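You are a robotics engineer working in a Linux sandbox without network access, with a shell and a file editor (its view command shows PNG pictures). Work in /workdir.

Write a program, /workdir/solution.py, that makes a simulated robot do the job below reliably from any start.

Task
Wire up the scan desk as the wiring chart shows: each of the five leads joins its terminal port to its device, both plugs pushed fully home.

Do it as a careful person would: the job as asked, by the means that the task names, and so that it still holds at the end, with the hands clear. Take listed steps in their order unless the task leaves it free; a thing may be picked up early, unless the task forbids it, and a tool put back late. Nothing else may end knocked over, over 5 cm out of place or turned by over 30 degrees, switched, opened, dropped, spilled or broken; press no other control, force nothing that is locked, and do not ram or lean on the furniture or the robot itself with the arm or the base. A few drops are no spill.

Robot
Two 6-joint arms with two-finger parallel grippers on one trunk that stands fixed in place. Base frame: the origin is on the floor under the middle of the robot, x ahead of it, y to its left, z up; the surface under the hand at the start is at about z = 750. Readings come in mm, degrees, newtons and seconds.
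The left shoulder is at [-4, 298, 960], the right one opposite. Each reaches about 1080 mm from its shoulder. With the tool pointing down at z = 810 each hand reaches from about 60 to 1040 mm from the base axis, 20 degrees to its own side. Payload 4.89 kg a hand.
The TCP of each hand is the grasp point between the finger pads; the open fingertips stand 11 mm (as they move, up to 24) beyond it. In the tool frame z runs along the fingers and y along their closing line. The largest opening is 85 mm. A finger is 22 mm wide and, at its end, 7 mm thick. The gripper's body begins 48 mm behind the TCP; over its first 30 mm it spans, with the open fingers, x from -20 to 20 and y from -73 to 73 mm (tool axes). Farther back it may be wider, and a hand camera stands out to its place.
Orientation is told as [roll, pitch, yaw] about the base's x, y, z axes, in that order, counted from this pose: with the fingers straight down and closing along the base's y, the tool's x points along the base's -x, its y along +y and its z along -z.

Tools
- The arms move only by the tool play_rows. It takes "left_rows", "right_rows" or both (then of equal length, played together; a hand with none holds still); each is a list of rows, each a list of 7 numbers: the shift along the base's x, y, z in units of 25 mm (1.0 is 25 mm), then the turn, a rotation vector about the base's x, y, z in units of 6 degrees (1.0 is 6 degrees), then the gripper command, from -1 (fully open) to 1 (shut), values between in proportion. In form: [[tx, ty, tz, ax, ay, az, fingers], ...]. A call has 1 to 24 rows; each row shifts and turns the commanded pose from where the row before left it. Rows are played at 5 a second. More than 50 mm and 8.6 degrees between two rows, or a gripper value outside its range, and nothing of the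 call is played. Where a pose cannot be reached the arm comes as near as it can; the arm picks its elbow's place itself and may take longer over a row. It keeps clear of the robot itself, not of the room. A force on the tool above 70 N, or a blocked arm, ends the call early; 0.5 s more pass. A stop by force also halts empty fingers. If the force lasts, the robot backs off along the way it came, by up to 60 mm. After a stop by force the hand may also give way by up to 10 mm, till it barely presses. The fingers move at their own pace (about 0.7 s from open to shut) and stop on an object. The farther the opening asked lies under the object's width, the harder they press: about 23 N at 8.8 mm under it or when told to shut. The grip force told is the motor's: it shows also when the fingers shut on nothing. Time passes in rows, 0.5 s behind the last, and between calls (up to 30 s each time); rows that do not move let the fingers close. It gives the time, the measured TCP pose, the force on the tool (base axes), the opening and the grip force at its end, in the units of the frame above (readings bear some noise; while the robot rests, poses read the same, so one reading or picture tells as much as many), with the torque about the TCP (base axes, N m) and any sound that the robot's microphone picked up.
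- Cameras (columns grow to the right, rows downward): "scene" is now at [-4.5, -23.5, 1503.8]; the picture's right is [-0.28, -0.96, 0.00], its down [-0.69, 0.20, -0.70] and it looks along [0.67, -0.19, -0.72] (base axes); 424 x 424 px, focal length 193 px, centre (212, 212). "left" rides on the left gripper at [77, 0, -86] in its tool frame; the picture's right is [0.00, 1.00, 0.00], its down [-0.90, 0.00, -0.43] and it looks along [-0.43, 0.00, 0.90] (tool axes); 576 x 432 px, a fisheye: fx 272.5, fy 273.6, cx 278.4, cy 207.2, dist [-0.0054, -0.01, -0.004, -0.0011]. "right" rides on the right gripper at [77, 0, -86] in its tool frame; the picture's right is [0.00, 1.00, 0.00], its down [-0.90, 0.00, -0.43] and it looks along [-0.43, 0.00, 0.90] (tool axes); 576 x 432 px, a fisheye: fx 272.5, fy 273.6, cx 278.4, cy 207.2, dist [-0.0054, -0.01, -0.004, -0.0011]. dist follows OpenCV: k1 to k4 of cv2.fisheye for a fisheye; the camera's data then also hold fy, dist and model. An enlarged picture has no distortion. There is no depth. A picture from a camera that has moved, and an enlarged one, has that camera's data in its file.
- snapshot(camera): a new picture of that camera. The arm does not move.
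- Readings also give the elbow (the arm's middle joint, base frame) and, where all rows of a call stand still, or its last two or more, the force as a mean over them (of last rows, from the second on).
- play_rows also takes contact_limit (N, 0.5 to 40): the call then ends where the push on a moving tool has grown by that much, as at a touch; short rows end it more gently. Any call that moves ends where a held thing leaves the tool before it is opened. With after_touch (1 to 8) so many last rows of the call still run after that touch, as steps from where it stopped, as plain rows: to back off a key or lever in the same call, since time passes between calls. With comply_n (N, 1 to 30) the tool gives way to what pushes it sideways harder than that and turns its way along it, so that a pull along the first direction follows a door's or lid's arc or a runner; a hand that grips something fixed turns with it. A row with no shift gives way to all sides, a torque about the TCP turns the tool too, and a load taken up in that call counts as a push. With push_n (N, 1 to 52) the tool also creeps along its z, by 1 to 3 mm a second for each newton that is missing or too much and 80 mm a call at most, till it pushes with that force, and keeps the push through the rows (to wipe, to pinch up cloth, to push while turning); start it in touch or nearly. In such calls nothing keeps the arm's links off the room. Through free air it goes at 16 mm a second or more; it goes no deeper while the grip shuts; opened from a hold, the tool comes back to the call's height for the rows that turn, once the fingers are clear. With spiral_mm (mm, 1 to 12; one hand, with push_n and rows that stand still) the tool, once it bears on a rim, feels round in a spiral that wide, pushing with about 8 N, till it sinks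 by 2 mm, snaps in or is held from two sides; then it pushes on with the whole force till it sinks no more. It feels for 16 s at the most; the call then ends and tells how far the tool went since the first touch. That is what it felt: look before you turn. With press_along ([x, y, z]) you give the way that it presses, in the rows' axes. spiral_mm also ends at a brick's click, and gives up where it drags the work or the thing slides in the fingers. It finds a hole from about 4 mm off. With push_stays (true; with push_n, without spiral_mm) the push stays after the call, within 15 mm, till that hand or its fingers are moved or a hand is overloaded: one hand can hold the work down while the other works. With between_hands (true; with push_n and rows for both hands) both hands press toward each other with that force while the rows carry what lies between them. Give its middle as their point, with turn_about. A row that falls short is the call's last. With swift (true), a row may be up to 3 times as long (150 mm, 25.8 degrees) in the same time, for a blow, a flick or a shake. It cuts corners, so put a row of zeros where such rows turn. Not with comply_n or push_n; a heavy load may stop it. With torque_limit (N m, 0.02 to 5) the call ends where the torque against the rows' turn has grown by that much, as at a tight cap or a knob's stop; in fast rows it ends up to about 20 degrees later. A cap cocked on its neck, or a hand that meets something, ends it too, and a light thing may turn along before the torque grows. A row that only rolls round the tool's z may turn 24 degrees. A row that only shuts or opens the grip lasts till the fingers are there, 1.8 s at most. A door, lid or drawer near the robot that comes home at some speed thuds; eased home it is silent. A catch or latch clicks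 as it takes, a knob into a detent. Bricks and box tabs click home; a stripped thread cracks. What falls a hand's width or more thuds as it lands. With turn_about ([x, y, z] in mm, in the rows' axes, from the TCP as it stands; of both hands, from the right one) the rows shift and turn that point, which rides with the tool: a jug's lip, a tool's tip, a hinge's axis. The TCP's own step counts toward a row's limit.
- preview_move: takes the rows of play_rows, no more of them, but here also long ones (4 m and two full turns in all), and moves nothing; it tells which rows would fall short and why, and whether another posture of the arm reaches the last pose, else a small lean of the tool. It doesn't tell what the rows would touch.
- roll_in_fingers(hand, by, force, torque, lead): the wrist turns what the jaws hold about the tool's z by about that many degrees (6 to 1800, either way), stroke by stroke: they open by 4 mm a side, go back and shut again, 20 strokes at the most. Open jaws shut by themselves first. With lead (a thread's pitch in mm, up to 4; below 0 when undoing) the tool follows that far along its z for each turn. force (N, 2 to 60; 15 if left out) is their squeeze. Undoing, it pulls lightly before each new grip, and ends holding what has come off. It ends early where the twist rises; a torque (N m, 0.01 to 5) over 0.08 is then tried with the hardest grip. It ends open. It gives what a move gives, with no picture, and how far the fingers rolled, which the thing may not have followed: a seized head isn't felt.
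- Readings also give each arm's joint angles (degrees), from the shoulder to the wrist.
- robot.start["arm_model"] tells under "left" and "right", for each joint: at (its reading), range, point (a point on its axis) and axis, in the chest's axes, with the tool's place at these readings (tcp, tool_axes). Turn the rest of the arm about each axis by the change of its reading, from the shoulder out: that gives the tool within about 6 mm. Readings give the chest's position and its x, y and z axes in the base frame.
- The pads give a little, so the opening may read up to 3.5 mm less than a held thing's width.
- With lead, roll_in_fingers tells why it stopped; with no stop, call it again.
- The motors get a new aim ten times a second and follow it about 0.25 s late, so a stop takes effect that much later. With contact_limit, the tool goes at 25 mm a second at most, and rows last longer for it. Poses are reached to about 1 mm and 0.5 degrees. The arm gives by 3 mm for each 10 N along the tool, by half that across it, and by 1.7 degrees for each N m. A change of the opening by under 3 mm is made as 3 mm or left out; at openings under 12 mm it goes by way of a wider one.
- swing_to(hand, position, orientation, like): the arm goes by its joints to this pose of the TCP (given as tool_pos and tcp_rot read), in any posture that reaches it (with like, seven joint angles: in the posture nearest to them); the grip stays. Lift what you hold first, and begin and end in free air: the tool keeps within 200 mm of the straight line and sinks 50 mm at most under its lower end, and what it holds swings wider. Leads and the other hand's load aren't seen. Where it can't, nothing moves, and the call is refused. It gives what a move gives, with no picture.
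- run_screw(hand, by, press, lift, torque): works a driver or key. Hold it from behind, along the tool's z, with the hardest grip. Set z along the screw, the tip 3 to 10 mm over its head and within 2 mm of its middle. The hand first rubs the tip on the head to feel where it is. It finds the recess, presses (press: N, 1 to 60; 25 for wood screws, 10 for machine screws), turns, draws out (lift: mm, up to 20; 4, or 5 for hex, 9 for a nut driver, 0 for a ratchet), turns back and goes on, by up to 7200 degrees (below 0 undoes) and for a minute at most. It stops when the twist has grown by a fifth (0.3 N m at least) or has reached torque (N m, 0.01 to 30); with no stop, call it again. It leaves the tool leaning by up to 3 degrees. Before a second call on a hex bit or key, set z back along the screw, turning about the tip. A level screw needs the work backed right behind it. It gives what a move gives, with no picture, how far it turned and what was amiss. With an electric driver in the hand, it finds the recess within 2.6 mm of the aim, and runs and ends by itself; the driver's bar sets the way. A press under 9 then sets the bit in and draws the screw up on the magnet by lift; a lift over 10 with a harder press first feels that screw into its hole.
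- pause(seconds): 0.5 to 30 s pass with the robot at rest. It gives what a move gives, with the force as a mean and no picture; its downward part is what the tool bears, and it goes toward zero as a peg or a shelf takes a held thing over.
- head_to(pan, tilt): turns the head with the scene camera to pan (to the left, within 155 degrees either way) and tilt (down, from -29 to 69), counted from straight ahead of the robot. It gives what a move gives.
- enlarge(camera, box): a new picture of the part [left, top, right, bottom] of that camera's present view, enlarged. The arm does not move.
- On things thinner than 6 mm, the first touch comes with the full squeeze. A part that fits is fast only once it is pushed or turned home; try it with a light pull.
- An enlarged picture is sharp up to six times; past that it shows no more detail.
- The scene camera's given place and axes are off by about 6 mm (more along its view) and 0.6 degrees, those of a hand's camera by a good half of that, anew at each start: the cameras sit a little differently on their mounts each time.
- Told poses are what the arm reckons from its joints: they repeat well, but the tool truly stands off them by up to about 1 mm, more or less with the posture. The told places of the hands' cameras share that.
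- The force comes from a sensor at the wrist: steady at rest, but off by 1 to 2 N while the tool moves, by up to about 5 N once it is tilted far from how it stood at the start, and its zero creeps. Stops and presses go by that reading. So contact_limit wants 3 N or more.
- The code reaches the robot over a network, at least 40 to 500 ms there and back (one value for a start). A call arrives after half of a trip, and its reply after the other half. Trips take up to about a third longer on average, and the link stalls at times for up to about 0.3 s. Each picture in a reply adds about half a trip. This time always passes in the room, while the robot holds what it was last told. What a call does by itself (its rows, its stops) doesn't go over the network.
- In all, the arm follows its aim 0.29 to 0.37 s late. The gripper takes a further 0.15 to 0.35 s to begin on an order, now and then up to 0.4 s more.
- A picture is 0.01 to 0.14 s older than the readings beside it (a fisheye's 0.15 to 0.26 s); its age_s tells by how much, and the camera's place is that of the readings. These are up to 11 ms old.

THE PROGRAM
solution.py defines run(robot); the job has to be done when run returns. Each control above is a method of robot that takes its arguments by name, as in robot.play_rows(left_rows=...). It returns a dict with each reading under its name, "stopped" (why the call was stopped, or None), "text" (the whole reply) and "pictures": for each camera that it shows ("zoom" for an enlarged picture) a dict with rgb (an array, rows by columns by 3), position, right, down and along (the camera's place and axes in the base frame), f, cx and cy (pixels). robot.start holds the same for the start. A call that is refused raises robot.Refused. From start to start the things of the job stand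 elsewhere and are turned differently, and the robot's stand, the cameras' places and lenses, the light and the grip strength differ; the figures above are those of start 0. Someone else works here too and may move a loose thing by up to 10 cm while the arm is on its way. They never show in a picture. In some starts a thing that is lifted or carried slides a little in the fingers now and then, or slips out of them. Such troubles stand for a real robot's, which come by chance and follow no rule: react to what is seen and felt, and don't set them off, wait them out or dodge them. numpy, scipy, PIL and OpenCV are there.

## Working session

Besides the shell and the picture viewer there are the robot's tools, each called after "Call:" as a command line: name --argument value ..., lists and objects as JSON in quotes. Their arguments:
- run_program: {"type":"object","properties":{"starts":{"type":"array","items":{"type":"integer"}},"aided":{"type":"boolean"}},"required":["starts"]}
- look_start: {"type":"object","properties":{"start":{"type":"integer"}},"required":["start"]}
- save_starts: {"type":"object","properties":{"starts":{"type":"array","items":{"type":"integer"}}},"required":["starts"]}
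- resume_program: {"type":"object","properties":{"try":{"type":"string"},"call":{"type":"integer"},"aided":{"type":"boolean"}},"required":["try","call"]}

Start 0 reads:
time: 0.0
left_tool_pos: [471.3, 53.5, 1119.6]
left_tcp_rot: [0.0, 0.0, 0.0]
left_wrist_force: [0.0, 0.0, 0.0]
left_torque: [0.0, 0.0, 0.0]
left_width: 85.3
left_grip_force: 0.0
left_joint angles: [27.6, 5.8, 0.0, 87.2, 93.0, 90.0, 27.6]
left_elbow: [95.0, 394.1, 1383.0]
right_tool_pos: [576.4, -547.7, 1045.1]
right_tcp_rot: [0.0, -0.1, -0.1]
right_wrist_force: [0.0, 0.0, 0.0]
right_torque: [0.0, 0.0, 0.0]
right_width: 85.3
right_grip_force: 0.1
right_joint angles: [-28.5, 4.7, 0.0, 99.6, 104.3, 90.0, -28.4]
right_elbow: [93.9, -430.0, 1383.9]
chest position: [0.0, 0.2, 960.1]
chest axes: [[1.0, -0.0004, 0.0], [0.0004, 1.0, 0.0], [0.0, 0.0, 1.0]]
head pan, tilt: [-16.1, 45.7]
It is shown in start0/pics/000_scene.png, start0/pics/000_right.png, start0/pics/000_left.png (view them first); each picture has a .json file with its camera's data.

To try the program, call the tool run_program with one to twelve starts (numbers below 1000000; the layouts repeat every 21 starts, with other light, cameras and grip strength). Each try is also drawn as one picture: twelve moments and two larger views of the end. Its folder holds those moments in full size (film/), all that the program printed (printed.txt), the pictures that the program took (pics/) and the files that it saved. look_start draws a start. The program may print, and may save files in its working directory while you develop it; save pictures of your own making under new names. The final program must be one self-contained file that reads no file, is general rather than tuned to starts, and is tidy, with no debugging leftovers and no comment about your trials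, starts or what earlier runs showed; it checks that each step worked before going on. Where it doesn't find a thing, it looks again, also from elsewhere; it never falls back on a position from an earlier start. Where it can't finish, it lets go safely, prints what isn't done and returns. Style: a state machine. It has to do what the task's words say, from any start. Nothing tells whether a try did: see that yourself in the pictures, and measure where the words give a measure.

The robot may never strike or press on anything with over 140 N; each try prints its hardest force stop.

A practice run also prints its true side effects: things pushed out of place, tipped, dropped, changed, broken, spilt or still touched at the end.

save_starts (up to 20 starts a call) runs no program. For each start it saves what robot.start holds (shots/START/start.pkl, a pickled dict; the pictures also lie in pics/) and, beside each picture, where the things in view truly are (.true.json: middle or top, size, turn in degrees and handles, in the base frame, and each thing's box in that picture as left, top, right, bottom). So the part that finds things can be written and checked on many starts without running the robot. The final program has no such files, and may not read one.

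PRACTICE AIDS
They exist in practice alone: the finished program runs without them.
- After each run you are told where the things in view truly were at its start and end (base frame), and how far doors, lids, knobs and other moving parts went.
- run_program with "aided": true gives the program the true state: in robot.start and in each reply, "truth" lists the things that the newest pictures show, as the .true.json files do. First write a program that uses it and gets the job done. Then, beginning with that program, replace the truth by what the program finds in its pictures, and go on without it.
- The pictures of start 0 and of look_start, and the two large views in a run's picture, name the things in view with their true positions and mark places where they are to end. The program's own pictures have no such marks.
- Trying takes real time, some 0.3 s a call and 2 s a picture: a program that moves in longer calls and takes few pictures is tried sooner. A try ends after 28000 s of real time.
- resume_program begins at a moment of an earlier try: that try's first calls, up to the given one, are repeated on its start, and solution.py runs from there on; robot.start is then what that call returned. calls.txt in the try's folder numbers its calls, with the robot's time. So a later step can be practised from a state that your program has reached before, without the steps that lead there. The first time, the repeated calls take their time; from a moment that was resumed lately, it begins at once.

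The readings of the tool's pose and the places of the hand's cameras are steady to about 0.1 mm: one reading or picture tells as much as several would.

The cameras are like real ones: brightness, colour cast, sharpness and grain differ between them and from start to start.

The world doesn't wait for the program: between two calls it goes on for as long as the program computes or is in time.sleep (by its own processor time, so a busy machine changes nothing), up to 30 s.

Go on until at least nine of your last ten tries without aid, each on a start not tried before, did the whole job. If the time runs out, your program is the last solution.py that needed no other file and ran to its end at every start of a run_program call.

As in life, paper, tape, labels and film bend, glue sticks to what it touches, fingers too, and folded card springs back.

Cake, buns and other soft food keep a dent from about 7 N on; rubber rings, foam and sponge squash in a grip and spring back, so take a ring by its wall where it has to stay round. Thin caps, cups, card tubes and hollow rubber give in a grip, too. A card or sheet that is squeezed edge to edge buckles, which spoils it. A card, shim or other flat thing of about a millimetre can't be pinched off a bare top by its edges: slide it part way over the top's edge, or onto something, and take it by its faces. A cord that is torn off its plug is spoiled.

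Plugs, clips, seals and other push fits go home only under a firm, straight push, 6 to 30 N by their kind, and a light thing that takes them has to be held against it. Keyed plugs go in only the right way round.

```bash
cd /workdir; ls -laR . | head -50; cat start0/pics/*.json; nproc; free -g; python3 -V; python3 -c "import cv2, numpy, scipy; print(cv2.__version__, numpy.__version__, scipy.__version__)"; pip list 2>/dev/null
```

```text
.:
total 16
drwxr-xr-x  4 agent agent 4096 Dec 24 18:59 .
drwxr-xr-x 22 root  root  4096 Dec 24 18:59 ..
drwxr-xr-x  2 agent agent 4096 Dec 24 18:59 pics
drwxr-xr-x  3 agent agent 4096 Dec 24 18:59 start0

./pics:
total 8
drwxr-xr-x 2 agent agent 4096 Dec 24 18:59 .
drwxr-xr-x 4 agent agent 4096 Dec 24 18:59 ..

./start0:
total 12
drwxr-xr-x 3 agent agent 4096 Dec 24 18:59 .
drwxr-xr-x 4 agent agent 4096 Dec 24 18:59 ..
drwxr-xr-x 2 agent agent 4096 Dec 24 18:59 pics

./start0/pics:
total 824
drwxr-xr-x 2 agent agent   4096 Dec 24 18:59 .
drwxr-xr-x 3 agent agent   4096 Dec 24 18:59 ..
-rw-r--r-- 1 agent agent    267 Jan  1  1970 000_left.json
-rw-r--r-- 1 agent agent 278950 Jan  1  1970 000_left.png
-rw-r--r-- 1 agent agent    271 Jan  1  1970 000_right.json
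-rw-r--r-- 1 agent agent 314034 Jan  1  1970 000_right.png
-rw-r--r-- 1 agent agent    194 Jan  1  1970 000_scene.json
-rw-r--r-- 1 agent agent 222396 Jan  1  1970 000_scene.png
{"position": [394.6, 54.0, 1205.1], "right": [0.0013, 1.0, 0.002], "down": [0.9032, -0.0021, 0.4292], "along": [0.4292, 0.0013, -0.9032], "f": 272.5, "cx": 278.4, "cy": 207.2, "fy": 273.6, "dist": [-0.0054, -0.01, -0.004, -0.0011], "model": "fisheye", "age_s": 0.199}{"position": [499.3, -547.5, 1131.1], "right": [0.0025, 1.0, 0.0011], "down": [0.9023, -0.0028, 0.4312], "along": [0.4312, -0.0001, -0.9023], "f": 272.5, "cx": 278.4, "cy": 207.2, "fy": 273.6, "dist": [-0.0054, -0.01, -0.004, -0.0011], "model": "fisheye", "age_s": 0.218}{"position": [-4.5, -23.5, 1503.8], "right": [-0.2774, -0.9608, 0.0], "down": [-0.688, 0.1987, -0.698], "along": [0.6706, -0.1936, -0.7161], "f": 193.1, "cx": 212.0, "cy": 212.0, "age_s": 0.036}2
               total        used        free      shared  buff/cache   available
Mem:               3           0           3           0           0           3
Swap:              0           0           0
Python 3.13.15
4.12.0 2.3.5 1.16.1
```

View /workdir/start0/pics/000_scene.png

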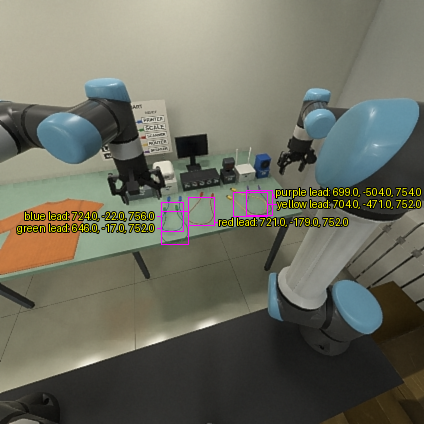

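View /workdir/start0/pics/000_right.png

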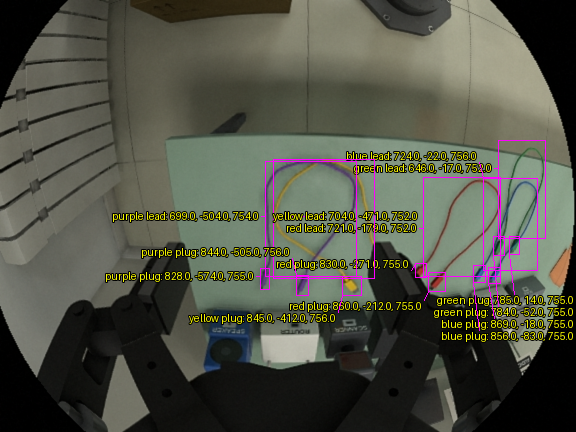

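View /workdir/start0/pics/000_left.png

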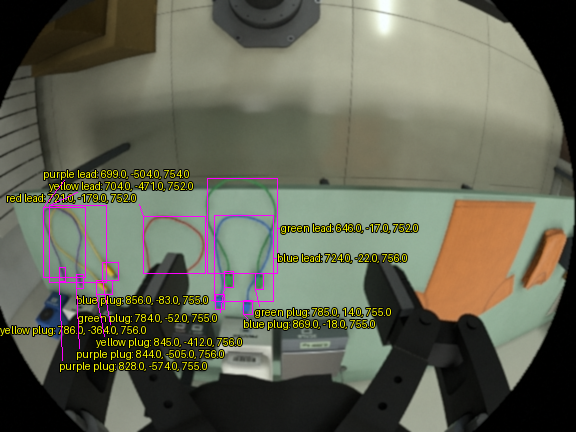

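Call:
save_starts --starts '[0,1,2,3,4,5,6,7,8,9,10,11,12,13,14,15,16,17,18,19]'

```text
shots/0: start.pkl, pics/000_scene.true.json, pics/000_right.true.json, pics/000_left.true.json
shots/1: start.pkl, pics/000_scene.true.json, pics/000_right.true.json, pics/000_left.true.json
shots/2: start.pkl, pics/000_scene.true.json, pics/000_right.true.json, pics/000_left.true.json
shots/3: start.pkl, pics/000_scene.true.json, pics/000_right.true.json, pics/000_left.true.json
shots/4: start.pkl, pics/000_scene.true.json, pics/000_right.true.json, pics/000_left.true.json
shots/5: start.pkl, pics/000_scene.true.json, pics/000_right.true.json, pics/000_left.true.json
shots/6: start.pkl, pics/000_scene.true.json, pics/000_right.true.json, pics/000_left.true.json
shots/7: start.pkl, pics/000_scene.true.json, pics/000_right.true.json, pics/000_left.true.json
shots/8: start.pkl, pics/000_scene.true.json, pics/000_right.true.json, pics/000_left.true.json
shots/9: start.pkl, pics/000_scene.true.json, pics/000_right.true.json, pics/000_left.true.json
shots/10: start.pkl, pics/000_scene.true.json, pics/000_right.true.json, pics/000_left.true.json
shots/11: start.pkl, pics/000_scene.true.json, pics/000_right.true.json, pics/000_left.true.json
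shots/12: start.pkl, pics/000_scene.true.json, pics/000_right.true.json, pics/000_left.true.json
shots/13: start.pkl, pics/000_scene.true.json, pics/000_right.true.json, pics/000_left.true.json
shots/14: start.pkl, pics/000_scene.true.json, pics/000_right.true.json, pics/000_left.true.json
shots/15: start.pkl, pics/000_scene.true.json, pics/000_right.true.json, pics/000_left.true.json
shots/16: start.pkl, pics/000_scene.true.json, pics/000_right.true.json, pics/000_left.true.json
shots/17: start.pkl, pics/000_scene.true.json, pics/000_right.true.json, pics/000_left.true.json
shots/18: start.pkl, pics/000_scene.true.json, pics/000_right.true.json, pics/000_left.true.json
shots/19: start.pkl, pics/000_scene.true.json, pics/000_right.true.json, pics/000_left.true.json
```

Call:
look_start --start 1

```text
time: 0.0
left_tool_pos: [556.2, 69.5, 1056.4]
left_tcp_rot: [0.0, 0.0, 0.0]
left_wrist_force: [0.0, 0.0, 0.0]
left_torque: [0.0, 0.0, 0.0]
left_width: 85.3
left_grip_force: 0.0
left_joint angles: [22.5, 14.6, 0.0, 86.1, 100.7, 90.0, 22.5]
left_elbow: [156.0, 372.1, 1371.1]
right_tool_pos: [423.8, -453.4, 1111.7]
right_tcp_rot: [0.0, 0.0, 0.1]
right_wrist_force: [0.0, 0.0, 0.0]
right_torque: [0.0, 0.0, 0.0]
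right_width: 85.3
right_grip_force: 0.0
right_joint angles: [-26.7, -21.0, 0.0, 111.5, 90.5, 90.0, -26.8]
right_elbow: [-73.1, -345.1, 1357.1]
chest position: [-0.0, 0.2, 960.0]
chest axes: [[1.0, 0.0, 0.0], [0.0, 1.0, 0.0], [0.0, 0.0, 1.0]]
head pan, tilt: [-12.8, 41.8]
pictures: runs/002_start1/pics/000_scene.png, runs/002_start1/pics/000_right.png, runs/002_start1/pics/000_left.png
```

```bash
cd /workdir; ls -R shots/0 runs; cat shots/0/pics/*.true.json; python3 -c "
import pickle
d=pickle.load(open('shots/0/start.pkl','rb'))
for k,v in d.items():
    if k=='pictures':
        for c,p in v.items():
            print(c,{a:(b if a!='rgb' else b.shape) for a,b in p.items()})
    else: print(k,repr(v))
"
```

```text
runs:
002_start1

runs/002_start1:
pics

runs/002_start1/pics:
000_left.json
000_left.png
000_right.json
000_right.png
000_scene.json
000_scene.png

shots/0:
pics
start.pkl

shots/0/pics:
000_left.json
000_left.png
000_left.true.json
000_right.json
000_right.png
000_right.true.json
000_scene.json
000_scene.png
000_scene.true.json
{"time_s": 0.0, "things": [{"name": "green lead", "centre": [646.0, -17.0, 752.0], "corners": [[762.0, -52.0, 755.0], [763.0, 14.0, 755.0], [573.0, 30.0, 752.0], [576.0, -65.0, 752.0]], "top_z": 755.0, "box": [207, 178, 277, 273]}, {"name": "green plug", "centre": [785.0, 14.0, 755.0], "size": [17.0, 10.0, 47.0], "yaw": -91.0, "tilt": 90, "foot_top_z": [750.0, 760.0], "box": [255, 273, 263, 289]}, {"name": "green plug", "centre": [784.0, -52.0, 755.0], "size": [17.0, 10.0, 47.0], "yaw": -91.0, "tilt": 90, "foot_top_z": [750.0, 760.0], "box": [224, 271, 233, 287]}, {"name": "blue lead", "centre": [724.0, -22.0, 756.0], "corners": [[835.0, -78.0, 755.0], [848.0, -14.0, 755.0], [653.0, 37.0, 755.0], [635.0, -47.0, 753.0]], "top_z": 763.0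, "box": [214, 215, 273, 301]}, {"name": "blue plug", "centre": [869.0, -18.0, 755.0], "size": [17.0, 10.0, 47.0], "yaw": -102.0, "tilt": 90, "foot_top_z": [750.0, 760.0], "box": [243, 300, 252, 314]}, {"name": "blue plug", "centre": [856.0, -83.0, 755.0], "size": [17.0, 10.0, 47.0], "yaw": -102.0, "tilt": 90, "foot_top_z": [750.0, 760.0], "box": [215, 294, 224, 309]}, {"name": "red lead", "centre": [721.0, -179.0, 752.0], "corners": [[811.0, -261.0, 755.0], [840.0, -202.0, 755.0], [680.0, -99.0, 752.0], [635.0, -192.0, 752.0]], "top_z": 755.0, "box": [143, 216, 205, 273]}, {"name": "red plug", "centre": [860.0, -212.0, 755.0], "size": [17.0, 10.0, 47.0], "yaw": -117.0, "tilt": 90, "foot_top_z": [750.0, 760.0]}, {"name": "red plug", "centre": [830.0, -271.0, 755.0], "size": [17.0, 10.0, 47.0], "yaw": -117.0, "tilt": 90, "foot_top_z": [750.0, 760.0]}, {"name": "yellow lead", "centre": [704.0, -471.0, 752.0], "corners": [[701.0, -554.0, 752.0], [827.0, -427.0, 756.0], [765.0, -376.0, 756.0], [611.0, -479.0, 752.0]], "top_z": 756.0, "box": [49, 205, 106, 282]}, {"name": "yellow plug", "centre": [786.0, -364.0, 756.0], "size": [15.0, 13.0, 51.0], "yaw": -60.0, "tilt": 90, "foot_top_z": [750.0, 763.0], "box": [102, 262, 118, 280]}, {"name": "yellow plug", "centre": [845.0, -412.0, 756.0], "size": [15.0, 13.0, 51.0], "yaw": -52.0, "tilt": 90, "foot_top_z": [750.0, 763.0], "box": [96, 280, 112, 294]}, {"name": "purple lead", "centre": [699.0, -504.0, 754.0], "corners": [[805.0, -569.0, 755.0], [820.0, -499.0, 757.0], [642.0, -435.0, 753.0], [624.0, -544.0, 754.0]], "top_z": 757.0, "box": [43, 207, 85, 277]}, {"name": "purple plug", "centre": [844.0, -505.0, 756.0], "size": [11.0, 11.0, 52.0], "yaw": -105.0, "tilt": 88, "foot_top_z": [749.0, 763.0], "box": [76, 274, 83, 288]}, {"name":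 "purple plug", "centre": [828.0, -574.0, 755.0], "size": [11.0, 11.0, 52.0], "yaw": -103.0, "tilt": 90, "foot_top_z": [750.0, 761.0], "box": [59, 267, 65, 281]}]}{"time_s": 0.0, "things": [{"name": "green lead", "centre": [646.0, -17.0, 752.0], "corners": [[762.0, -52.0, 755.0], [763.0, 14.0, 755.0], [573.0, 30.0, 752.0], [576.0, -65.0, 752.0]], "top_z": 755.0, "box": [498, 140, 545, 238]}, {"name": "green plug", "centre": [785.0, 14.0, 755.0], "size": [17.0, 10.0, 47.0], "yaw": -91.0, "tilt": 90, "foot_top_z": [750.0, 760.0], "box": [509, 236, 519, 254]}, {"name": "green plug", "centre": [784.0, -52.0, 755.0], "size": [17.0, 10.0, 47.0], "yaw": -91.0, "tilt": 90, "foot_top_z": [750.0, 760.0], "box": [493, 236, 504, 255]}, {"name": "blue lead", "centre": [724.0, -22.0, 756.0], "corners": [[835.0, -78.0, 755.0], [848.0, -14.0, 755.0], [653.0, 37.0, 755.0], [635.0, -47.0, 753.0]], "top_z": 763.0, "box": [483, 178, 537, 270]}, {"name": "blue plug", "centre": [869.0, -18.0, 755.0], "size": [17.0, 10.0, 47.0], "yaw": -102.0, "tilt": 90, "foot_top_z": [750.0, 760.0], "box": [488, 267, 500, 283]}, {"name": "blue plug", "centre": [856.0, -83.0, 755.0], "size": [17.0, 10.0, 47.0], "yaw": -102.0, "tilt": 90, "foot_top_z": [750.0, 760.0], "box": [473, 265, 485, 282]}, {"name": "red lead", "centre": [721.0, -179.0, 752.0], "corners": [[811.0, -261.0, 755.0], [840.0, -202.0, 755.0], [680.0, -99.0, 752.0], [635.0, -192.0, 752.0]], "top_z": 755.0, "box": [423, 177, 500, 276]}, {"name": "red plug", "centre": [860.0, -212.0, 755.0], "size": [17.0, 10.0, 47.0], "yaw": -117.0, "tilt": 90, "foot_top_z": [750.0, 760.0], "box": [428, 272, 445, 291]}, {"name": "red plug", "centre": [830.0, -271.0, 755.0], "size": [17.0, 10.0, 47.0], "yaw": -117.0, "tilt": 90, "foot_top_z": [750.0, 760.0], "box":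 [415, 263, 426, 277]}, {"name": "yellow lead", "centre": [704.0, -471.0, 752.0], "corners": [[701.0, -554.0, 752.0], [827.0, -427.0, 756.0], [765.0, -376.0, 756.0], [611.0, -479.0, 752.0]], "top_z": 756.0, "box": [273, 159, 374, 278]}, {"name": "yellow plug", "centre": [786.0, -364.0, 756.0], "size": [15.0, 13.0, 51.0], "yaw": -60.0, "tilt": 90, "foot_top_z": [750.0, 763.0]}, {"name": "yellow plug", "centre": [845.0, -412.0, 756.0], "size": [15.0, 13.0, 51.0], "yaw": -52.0, "tilt": 90, "foot_top_z": [750.0, 763.0], "box": [342, 276, 361, 295]}, {"name": "purple lead", "centre": [699.0, -504.0, 754.0], "corners": [[805.0, -569.0, 755.0], [820.0, -499.0, 757.0], [642.0, -435.0, 753.0], [624.0, -544.0, 754.0]], "top_z": 757.0, "box": [265, 161, 356, 276]}, {"name": "purple plug", "centre": [844.0, -505.0, 756.0], "size": [11.0, 11.0, 52.0], "yaw": -105.0, "tilt": 88, "foot_top_z": [749.0, 763.0], "box": [296, 275, 308, 295]}, {"name": "purple plug", "centre": [828.0, -574.0, 755.0], "size": [11.0, 11.0, 52.0], "yaw": -103.0, "tilt": 90, "foot_top_z": [750.0, 761.0], "box": [260, 268, 269, 289]}]}{"time_s": 0.0, "things": [{"name": "green lead", "centre": [646.0, -17.0, 752.0], "corners": [[762.0, -52.0, 755.0], [763.0, 14.0, 755.0], [573.0, 30.0, 752.0], [576.0, -65.0, 752.0]], "top_z": 755.0, "box": [161, 211, 188, 244]}, {"name": "green plug", "centre": [785.0, 14.0, 755.0], "size": [17.0, 10.0, 47.0], "yaw": -91.0, "tilt": 90, "foot_top_z": [750.0, 760.0]}, {"name": "green plug", "centre": [784.0, -52.0, 755.0], "size": [17.0, 10.0, 47.0], "yaw": -91.0, "tilt": 90, "foot_top_z": [750.0, 760.0]}, {"name": "blue lead", "centre": [724.0, -22.0, 756.0], "corners": [[835.0, -78.0, 755.0], [848.0, -14.0, 755.0], [653.0, 37.0, 755.0], [635.0, -47.0, 753.0]], "top_z": 763.0, "box":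 [161, 202, 183, 231]}, {"name": "blue plug", "centre": [869.0, -18.0, 755.0], "size": [17.0, 10.0, 47.0], "yaw": -102.0, "tilt": 90, "foot_top_z": [750.0, 760.0]}, {"name": "blue plug", "centre": [856.0, -83.0, 755.0], "size": [17.0, 10.0, 47.0], "yaw": -102.0, "tilt": 90, "foot_top_z": [750.0, 760.0]}, {"name": "red lead", "centre": [721.0, -179.0, 752.0], "corners": [[811.0, -261.0, 755.0], [840.0, -202.0, 755.0], [680.0, -99.0, 752.0], [635.0, -192.0, 752.0]], "top_z": 755.0, "box": [188, 197, 214, 225]}, {"name": "red plug", "centre": [860.0, -212.0, 755.0], "size": [17.0, 10.0, 47.0], "yaw": -117.0, "tilt": 90, "foot_top_z": [750.0, 760.0]}, {"name": "red plug", "centre": [830.0, -271.0, 755.0], "size": [17.0, 10.0, 47.0], "yaw": -117.0, "tilt": 90, "foot_top_z": [750.0, 760.0]}, {"name": "yellow lead", "centre": [704.0, -471.0, 752.0], "corners": [[701.0, -554.0, 752.0], [827.0, -427.0, 756.0], [765.0, -376.0, 756.0], [611.0, -479.0, 752.0]], "top_z": 756.0, "box": [233, 192, 267, 216]}, {"name": "yellow plug", "centre": [786.0, -364.0, 756.0], "size": [15.0, 13.0, 51.0], "yaw": -60.0, "tilt": 90, "foot_top_z": [750.0, 763.0]}, {"name": "yellow plug", "centre": [845.0, -412.0, 756.0], "size": [15.0, 13.0, 51.0], "yaw": -52.0, "tilt": 90, "foot_top_z": [750.0, 763.0]}, {"name": "purple lead", "centre": [699.0, -504.0, 754.0], "corners": [[805.0, -569.0, 755.0], [820.0, -499.0, 757.0], [642.0, -435.0, 753.0], [624.0, -544.0, 754.0]], "top_z": 757.0, "box": [246, 190, 272, 215]}, {"name": "purple plug", "centre": [844.0, -505.0, 756.0], "size": [11.0, 11.0, 52.0], "yaw": -105.0, "tilt": 88, "foot_top_z": [749.0, 763.0]}, {"name": "purple plug", "centre": [828.0, -574.0, 755.0], "size": [11.0, 11.0, 52.0], "yaw": -103.0, "tilt": 90, "foot_top_z": [750.0, 761.0]}]}stopped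 None
text 'time: 0.0\nleft_tool_pos: [471.3, 53.5, 1119.6]\nleft_tcp_rot: [0.0, 0.0, 0.0]\nleft_wrist_force: [0.0, 0.0, 0.0]\nleft_torque: [0.0, 0.0, 0.0]\nleft_width: 85.3\nleft_grip_force: 0.0\nleft_joint angles: [27.6, 5.8, 0.0, 87.2, 93.0, 90.0, 27.6]\nleft_elbow: [95.0, 394.1, 1383.0]\nright_tool_pos: [576.4, -547.7, 1045.1]\nright_tcp_rot: [0.0, -0.1, -0.1]\nright_wrist_force: [0.0, 0.0, 0.0]\nright_torque: [0.0, 0.0, 0.0]\nright_width: 85.3\nright_grip_force: 0.1\nright_joint angles: [-28.5, 4.7, 0.0, 99.6, 104.3, 90.0, -28.4]\nright_elbow: [93.9, -430.0, 1383.9]\nchest position: [0.0, 0.2, 960.1]\nchest axes: [[1.0, -0.0004, 0.0], [0.0004, 1.0, 0.0], [0.0, 0.0, 1.0]]\nhead pan, tilt: [-16.1, 45.7]'
time 0.0
left_tool_pos [471.3, 53.5, 1119.6]
left_tcp_rot [0.0, 0.0, 0.0]
left_wrist_force [0.0, 0.0, 0.0]
left_torque [0.0, 0.0, 0.0]
left_width 85.3
left_grip_force 0.0
left_joint angles [27.6, 5.8, 0.0, 87.2, 93.0, 90.0, 27.6]
left_elbow [95.0, 394.1, 1383.0]
right_tool_pos [576.4, -547.7, 1045.1]
right_tcp_rot [0.0, -0.1, -0.1]
right_wrist_force [0.0, 0.0, 0.0]
right_torque [0.0, 0.0, 0.0]
right_width 85.3
right_grip_force 0.1
right_joint angles [-28.5, 4.7, 0.0, 99.6, 104.3, 90.0, -28.4]
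right_elbow [93.9, -430.0, 1383.9]
chest position [0.0, 0.2, 960.1]
chest axes [[1.0, -0.0004, 0.0], [0.0004, 1.0, 0.0], [0.0, 0.0, 1.0]]
head pan, tilt [-16.1, 45.7]
scene {'position': array([  -4.5,  -23.5, 1503.8]), 'right': array([-0.2774, -0.9608,  0.    ]), 'down': array([-0.688 ,  0.1987, -0.698 ]), 'along': array([ 0.6706, -0.1936, -0.7161]), 'f': 193.1, 'cx': 212.0, 'cy': 212.0, 'age_s': 0.036, 'rgb': (424, 424, 3)}
right {'position': array([ 499.3, -547.5, 1131.1]), 'right': array([0.0025, 1.    , 0.0011]), 'down': array([ 0.9023, -0.0028,  0.4312]), 'along': array([ 4.312e-01, -1.000e-04, -9.023e-01]), 'f': 272.5, 'cx': 278.4, 'cy': 207.2, 'fy': 273.6, 'dist': array([-0.0054, -0.01  , -0.004 , -0.0011]), 'model': 'fisheye', 'age_s': 0.218, 'rgb': (432, 576, 3)}
left {'position': array([ 394.6,   54. , 1205.1]), 'right': array([0.0013, 1.    , 0.002 ]), 'down': array([ 0.9032, -0.0021,  0.4292]), 'along': array([ 0.4292,  0.0013, -0.9032]), 'f': 272.5, 'cx': 278.4, 'cy': 207.2, 'fy': 273.6, 'dist': array([-0.0054, -0.01  , -0.004 , -0.0011]), 'model': 'fisheye', 'age_s': 0.199, 'rgb': (432, 576, 3)}
arm_model {'left': {'at': [27.63, 5.83, 0.0, 87.24, 93.0, 90.02, 27.61], 'range': [[-170.0, 170.0], [-95.0, 112.0], [0.0, 0.0], [2.0, 164.0], [-66.0, 273.0], [-170.0, 170.0], [-175.0, 175.0]], 'point': [[60.0, 420.0, 0.0], [-4.0, 297.7, 0.0], [-4.0, 297.7, 0.0], [95.0, 393.8, 422.8], [441.8, 212.3, 401.9], [382.9, 99.7, 401.9], [471.4, 53.5, 301.7]], 'axis': [[0.0, 0.0, -1.0], [0.4637, 0.886, 0.0], [0.0, 0.0, 0.0], [0.4637, 0.886, 0.0], [-0.4637, -0.886, 0.0], [0.886, -0.4637, -0.0011], [0.0008, -0.0009, 1.0]], 'slides': [False, False, False, False, False, False, False], 'tcp': [471.3, 53.6, 159.7], 'tool_axes': [[-1.0, 0.0003, 0.0008], [0.0003, 1.0, 0.0009], [-0.0008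, 0.0009, -1.0]]}, 'right': {'at': [-28.47, 4.68, 0.0, 99.59, 104.35, 89.96, -28.41], 'range': [[-170.0, 170.0], [-95.0, 112.0], [0.0, 0.0], [2.0, 164.0], [-66.0, 273.0], [-170.0, 170.0], [-175.0, 175.0]], 'point': [[60.0, -420.0, 0.0], [125.8, -298.7, 0.0], [125.8, -298.7, 0.0], [93.9, -430.4, 423.6], [427.8, -611.5, 326.9], [488.3, -499.8, 326.9], [576.4, -547.5, 227.0]], 'axis': [[0.0, 0.0, 1.0], [0.4767, 0.8791, 0.0], [0.0, 0.0, 0.0], [0.4767, 0.8791, 0.0], [-0.4767, -0.8791, 0.0], [-0.8791, 0.4767, -0.0012], [0.0014, 0.0, -1.0]], 'slides': [False, False, False, False, False, False, False], 'tcp': [576.6, -547.5, 85.0], 'tool_axes': [[-1.0, 0.001, -0.0014], [0.001, 1.0, 0.0], [0.0014, 0.0, -1.0]]}}
```

Call:
save_starts --starts '[20]'

```text
shots/20: start.pkl, pics/000_scene.true.json, pics/000_right.true.json, pics/000_left.true.json
```

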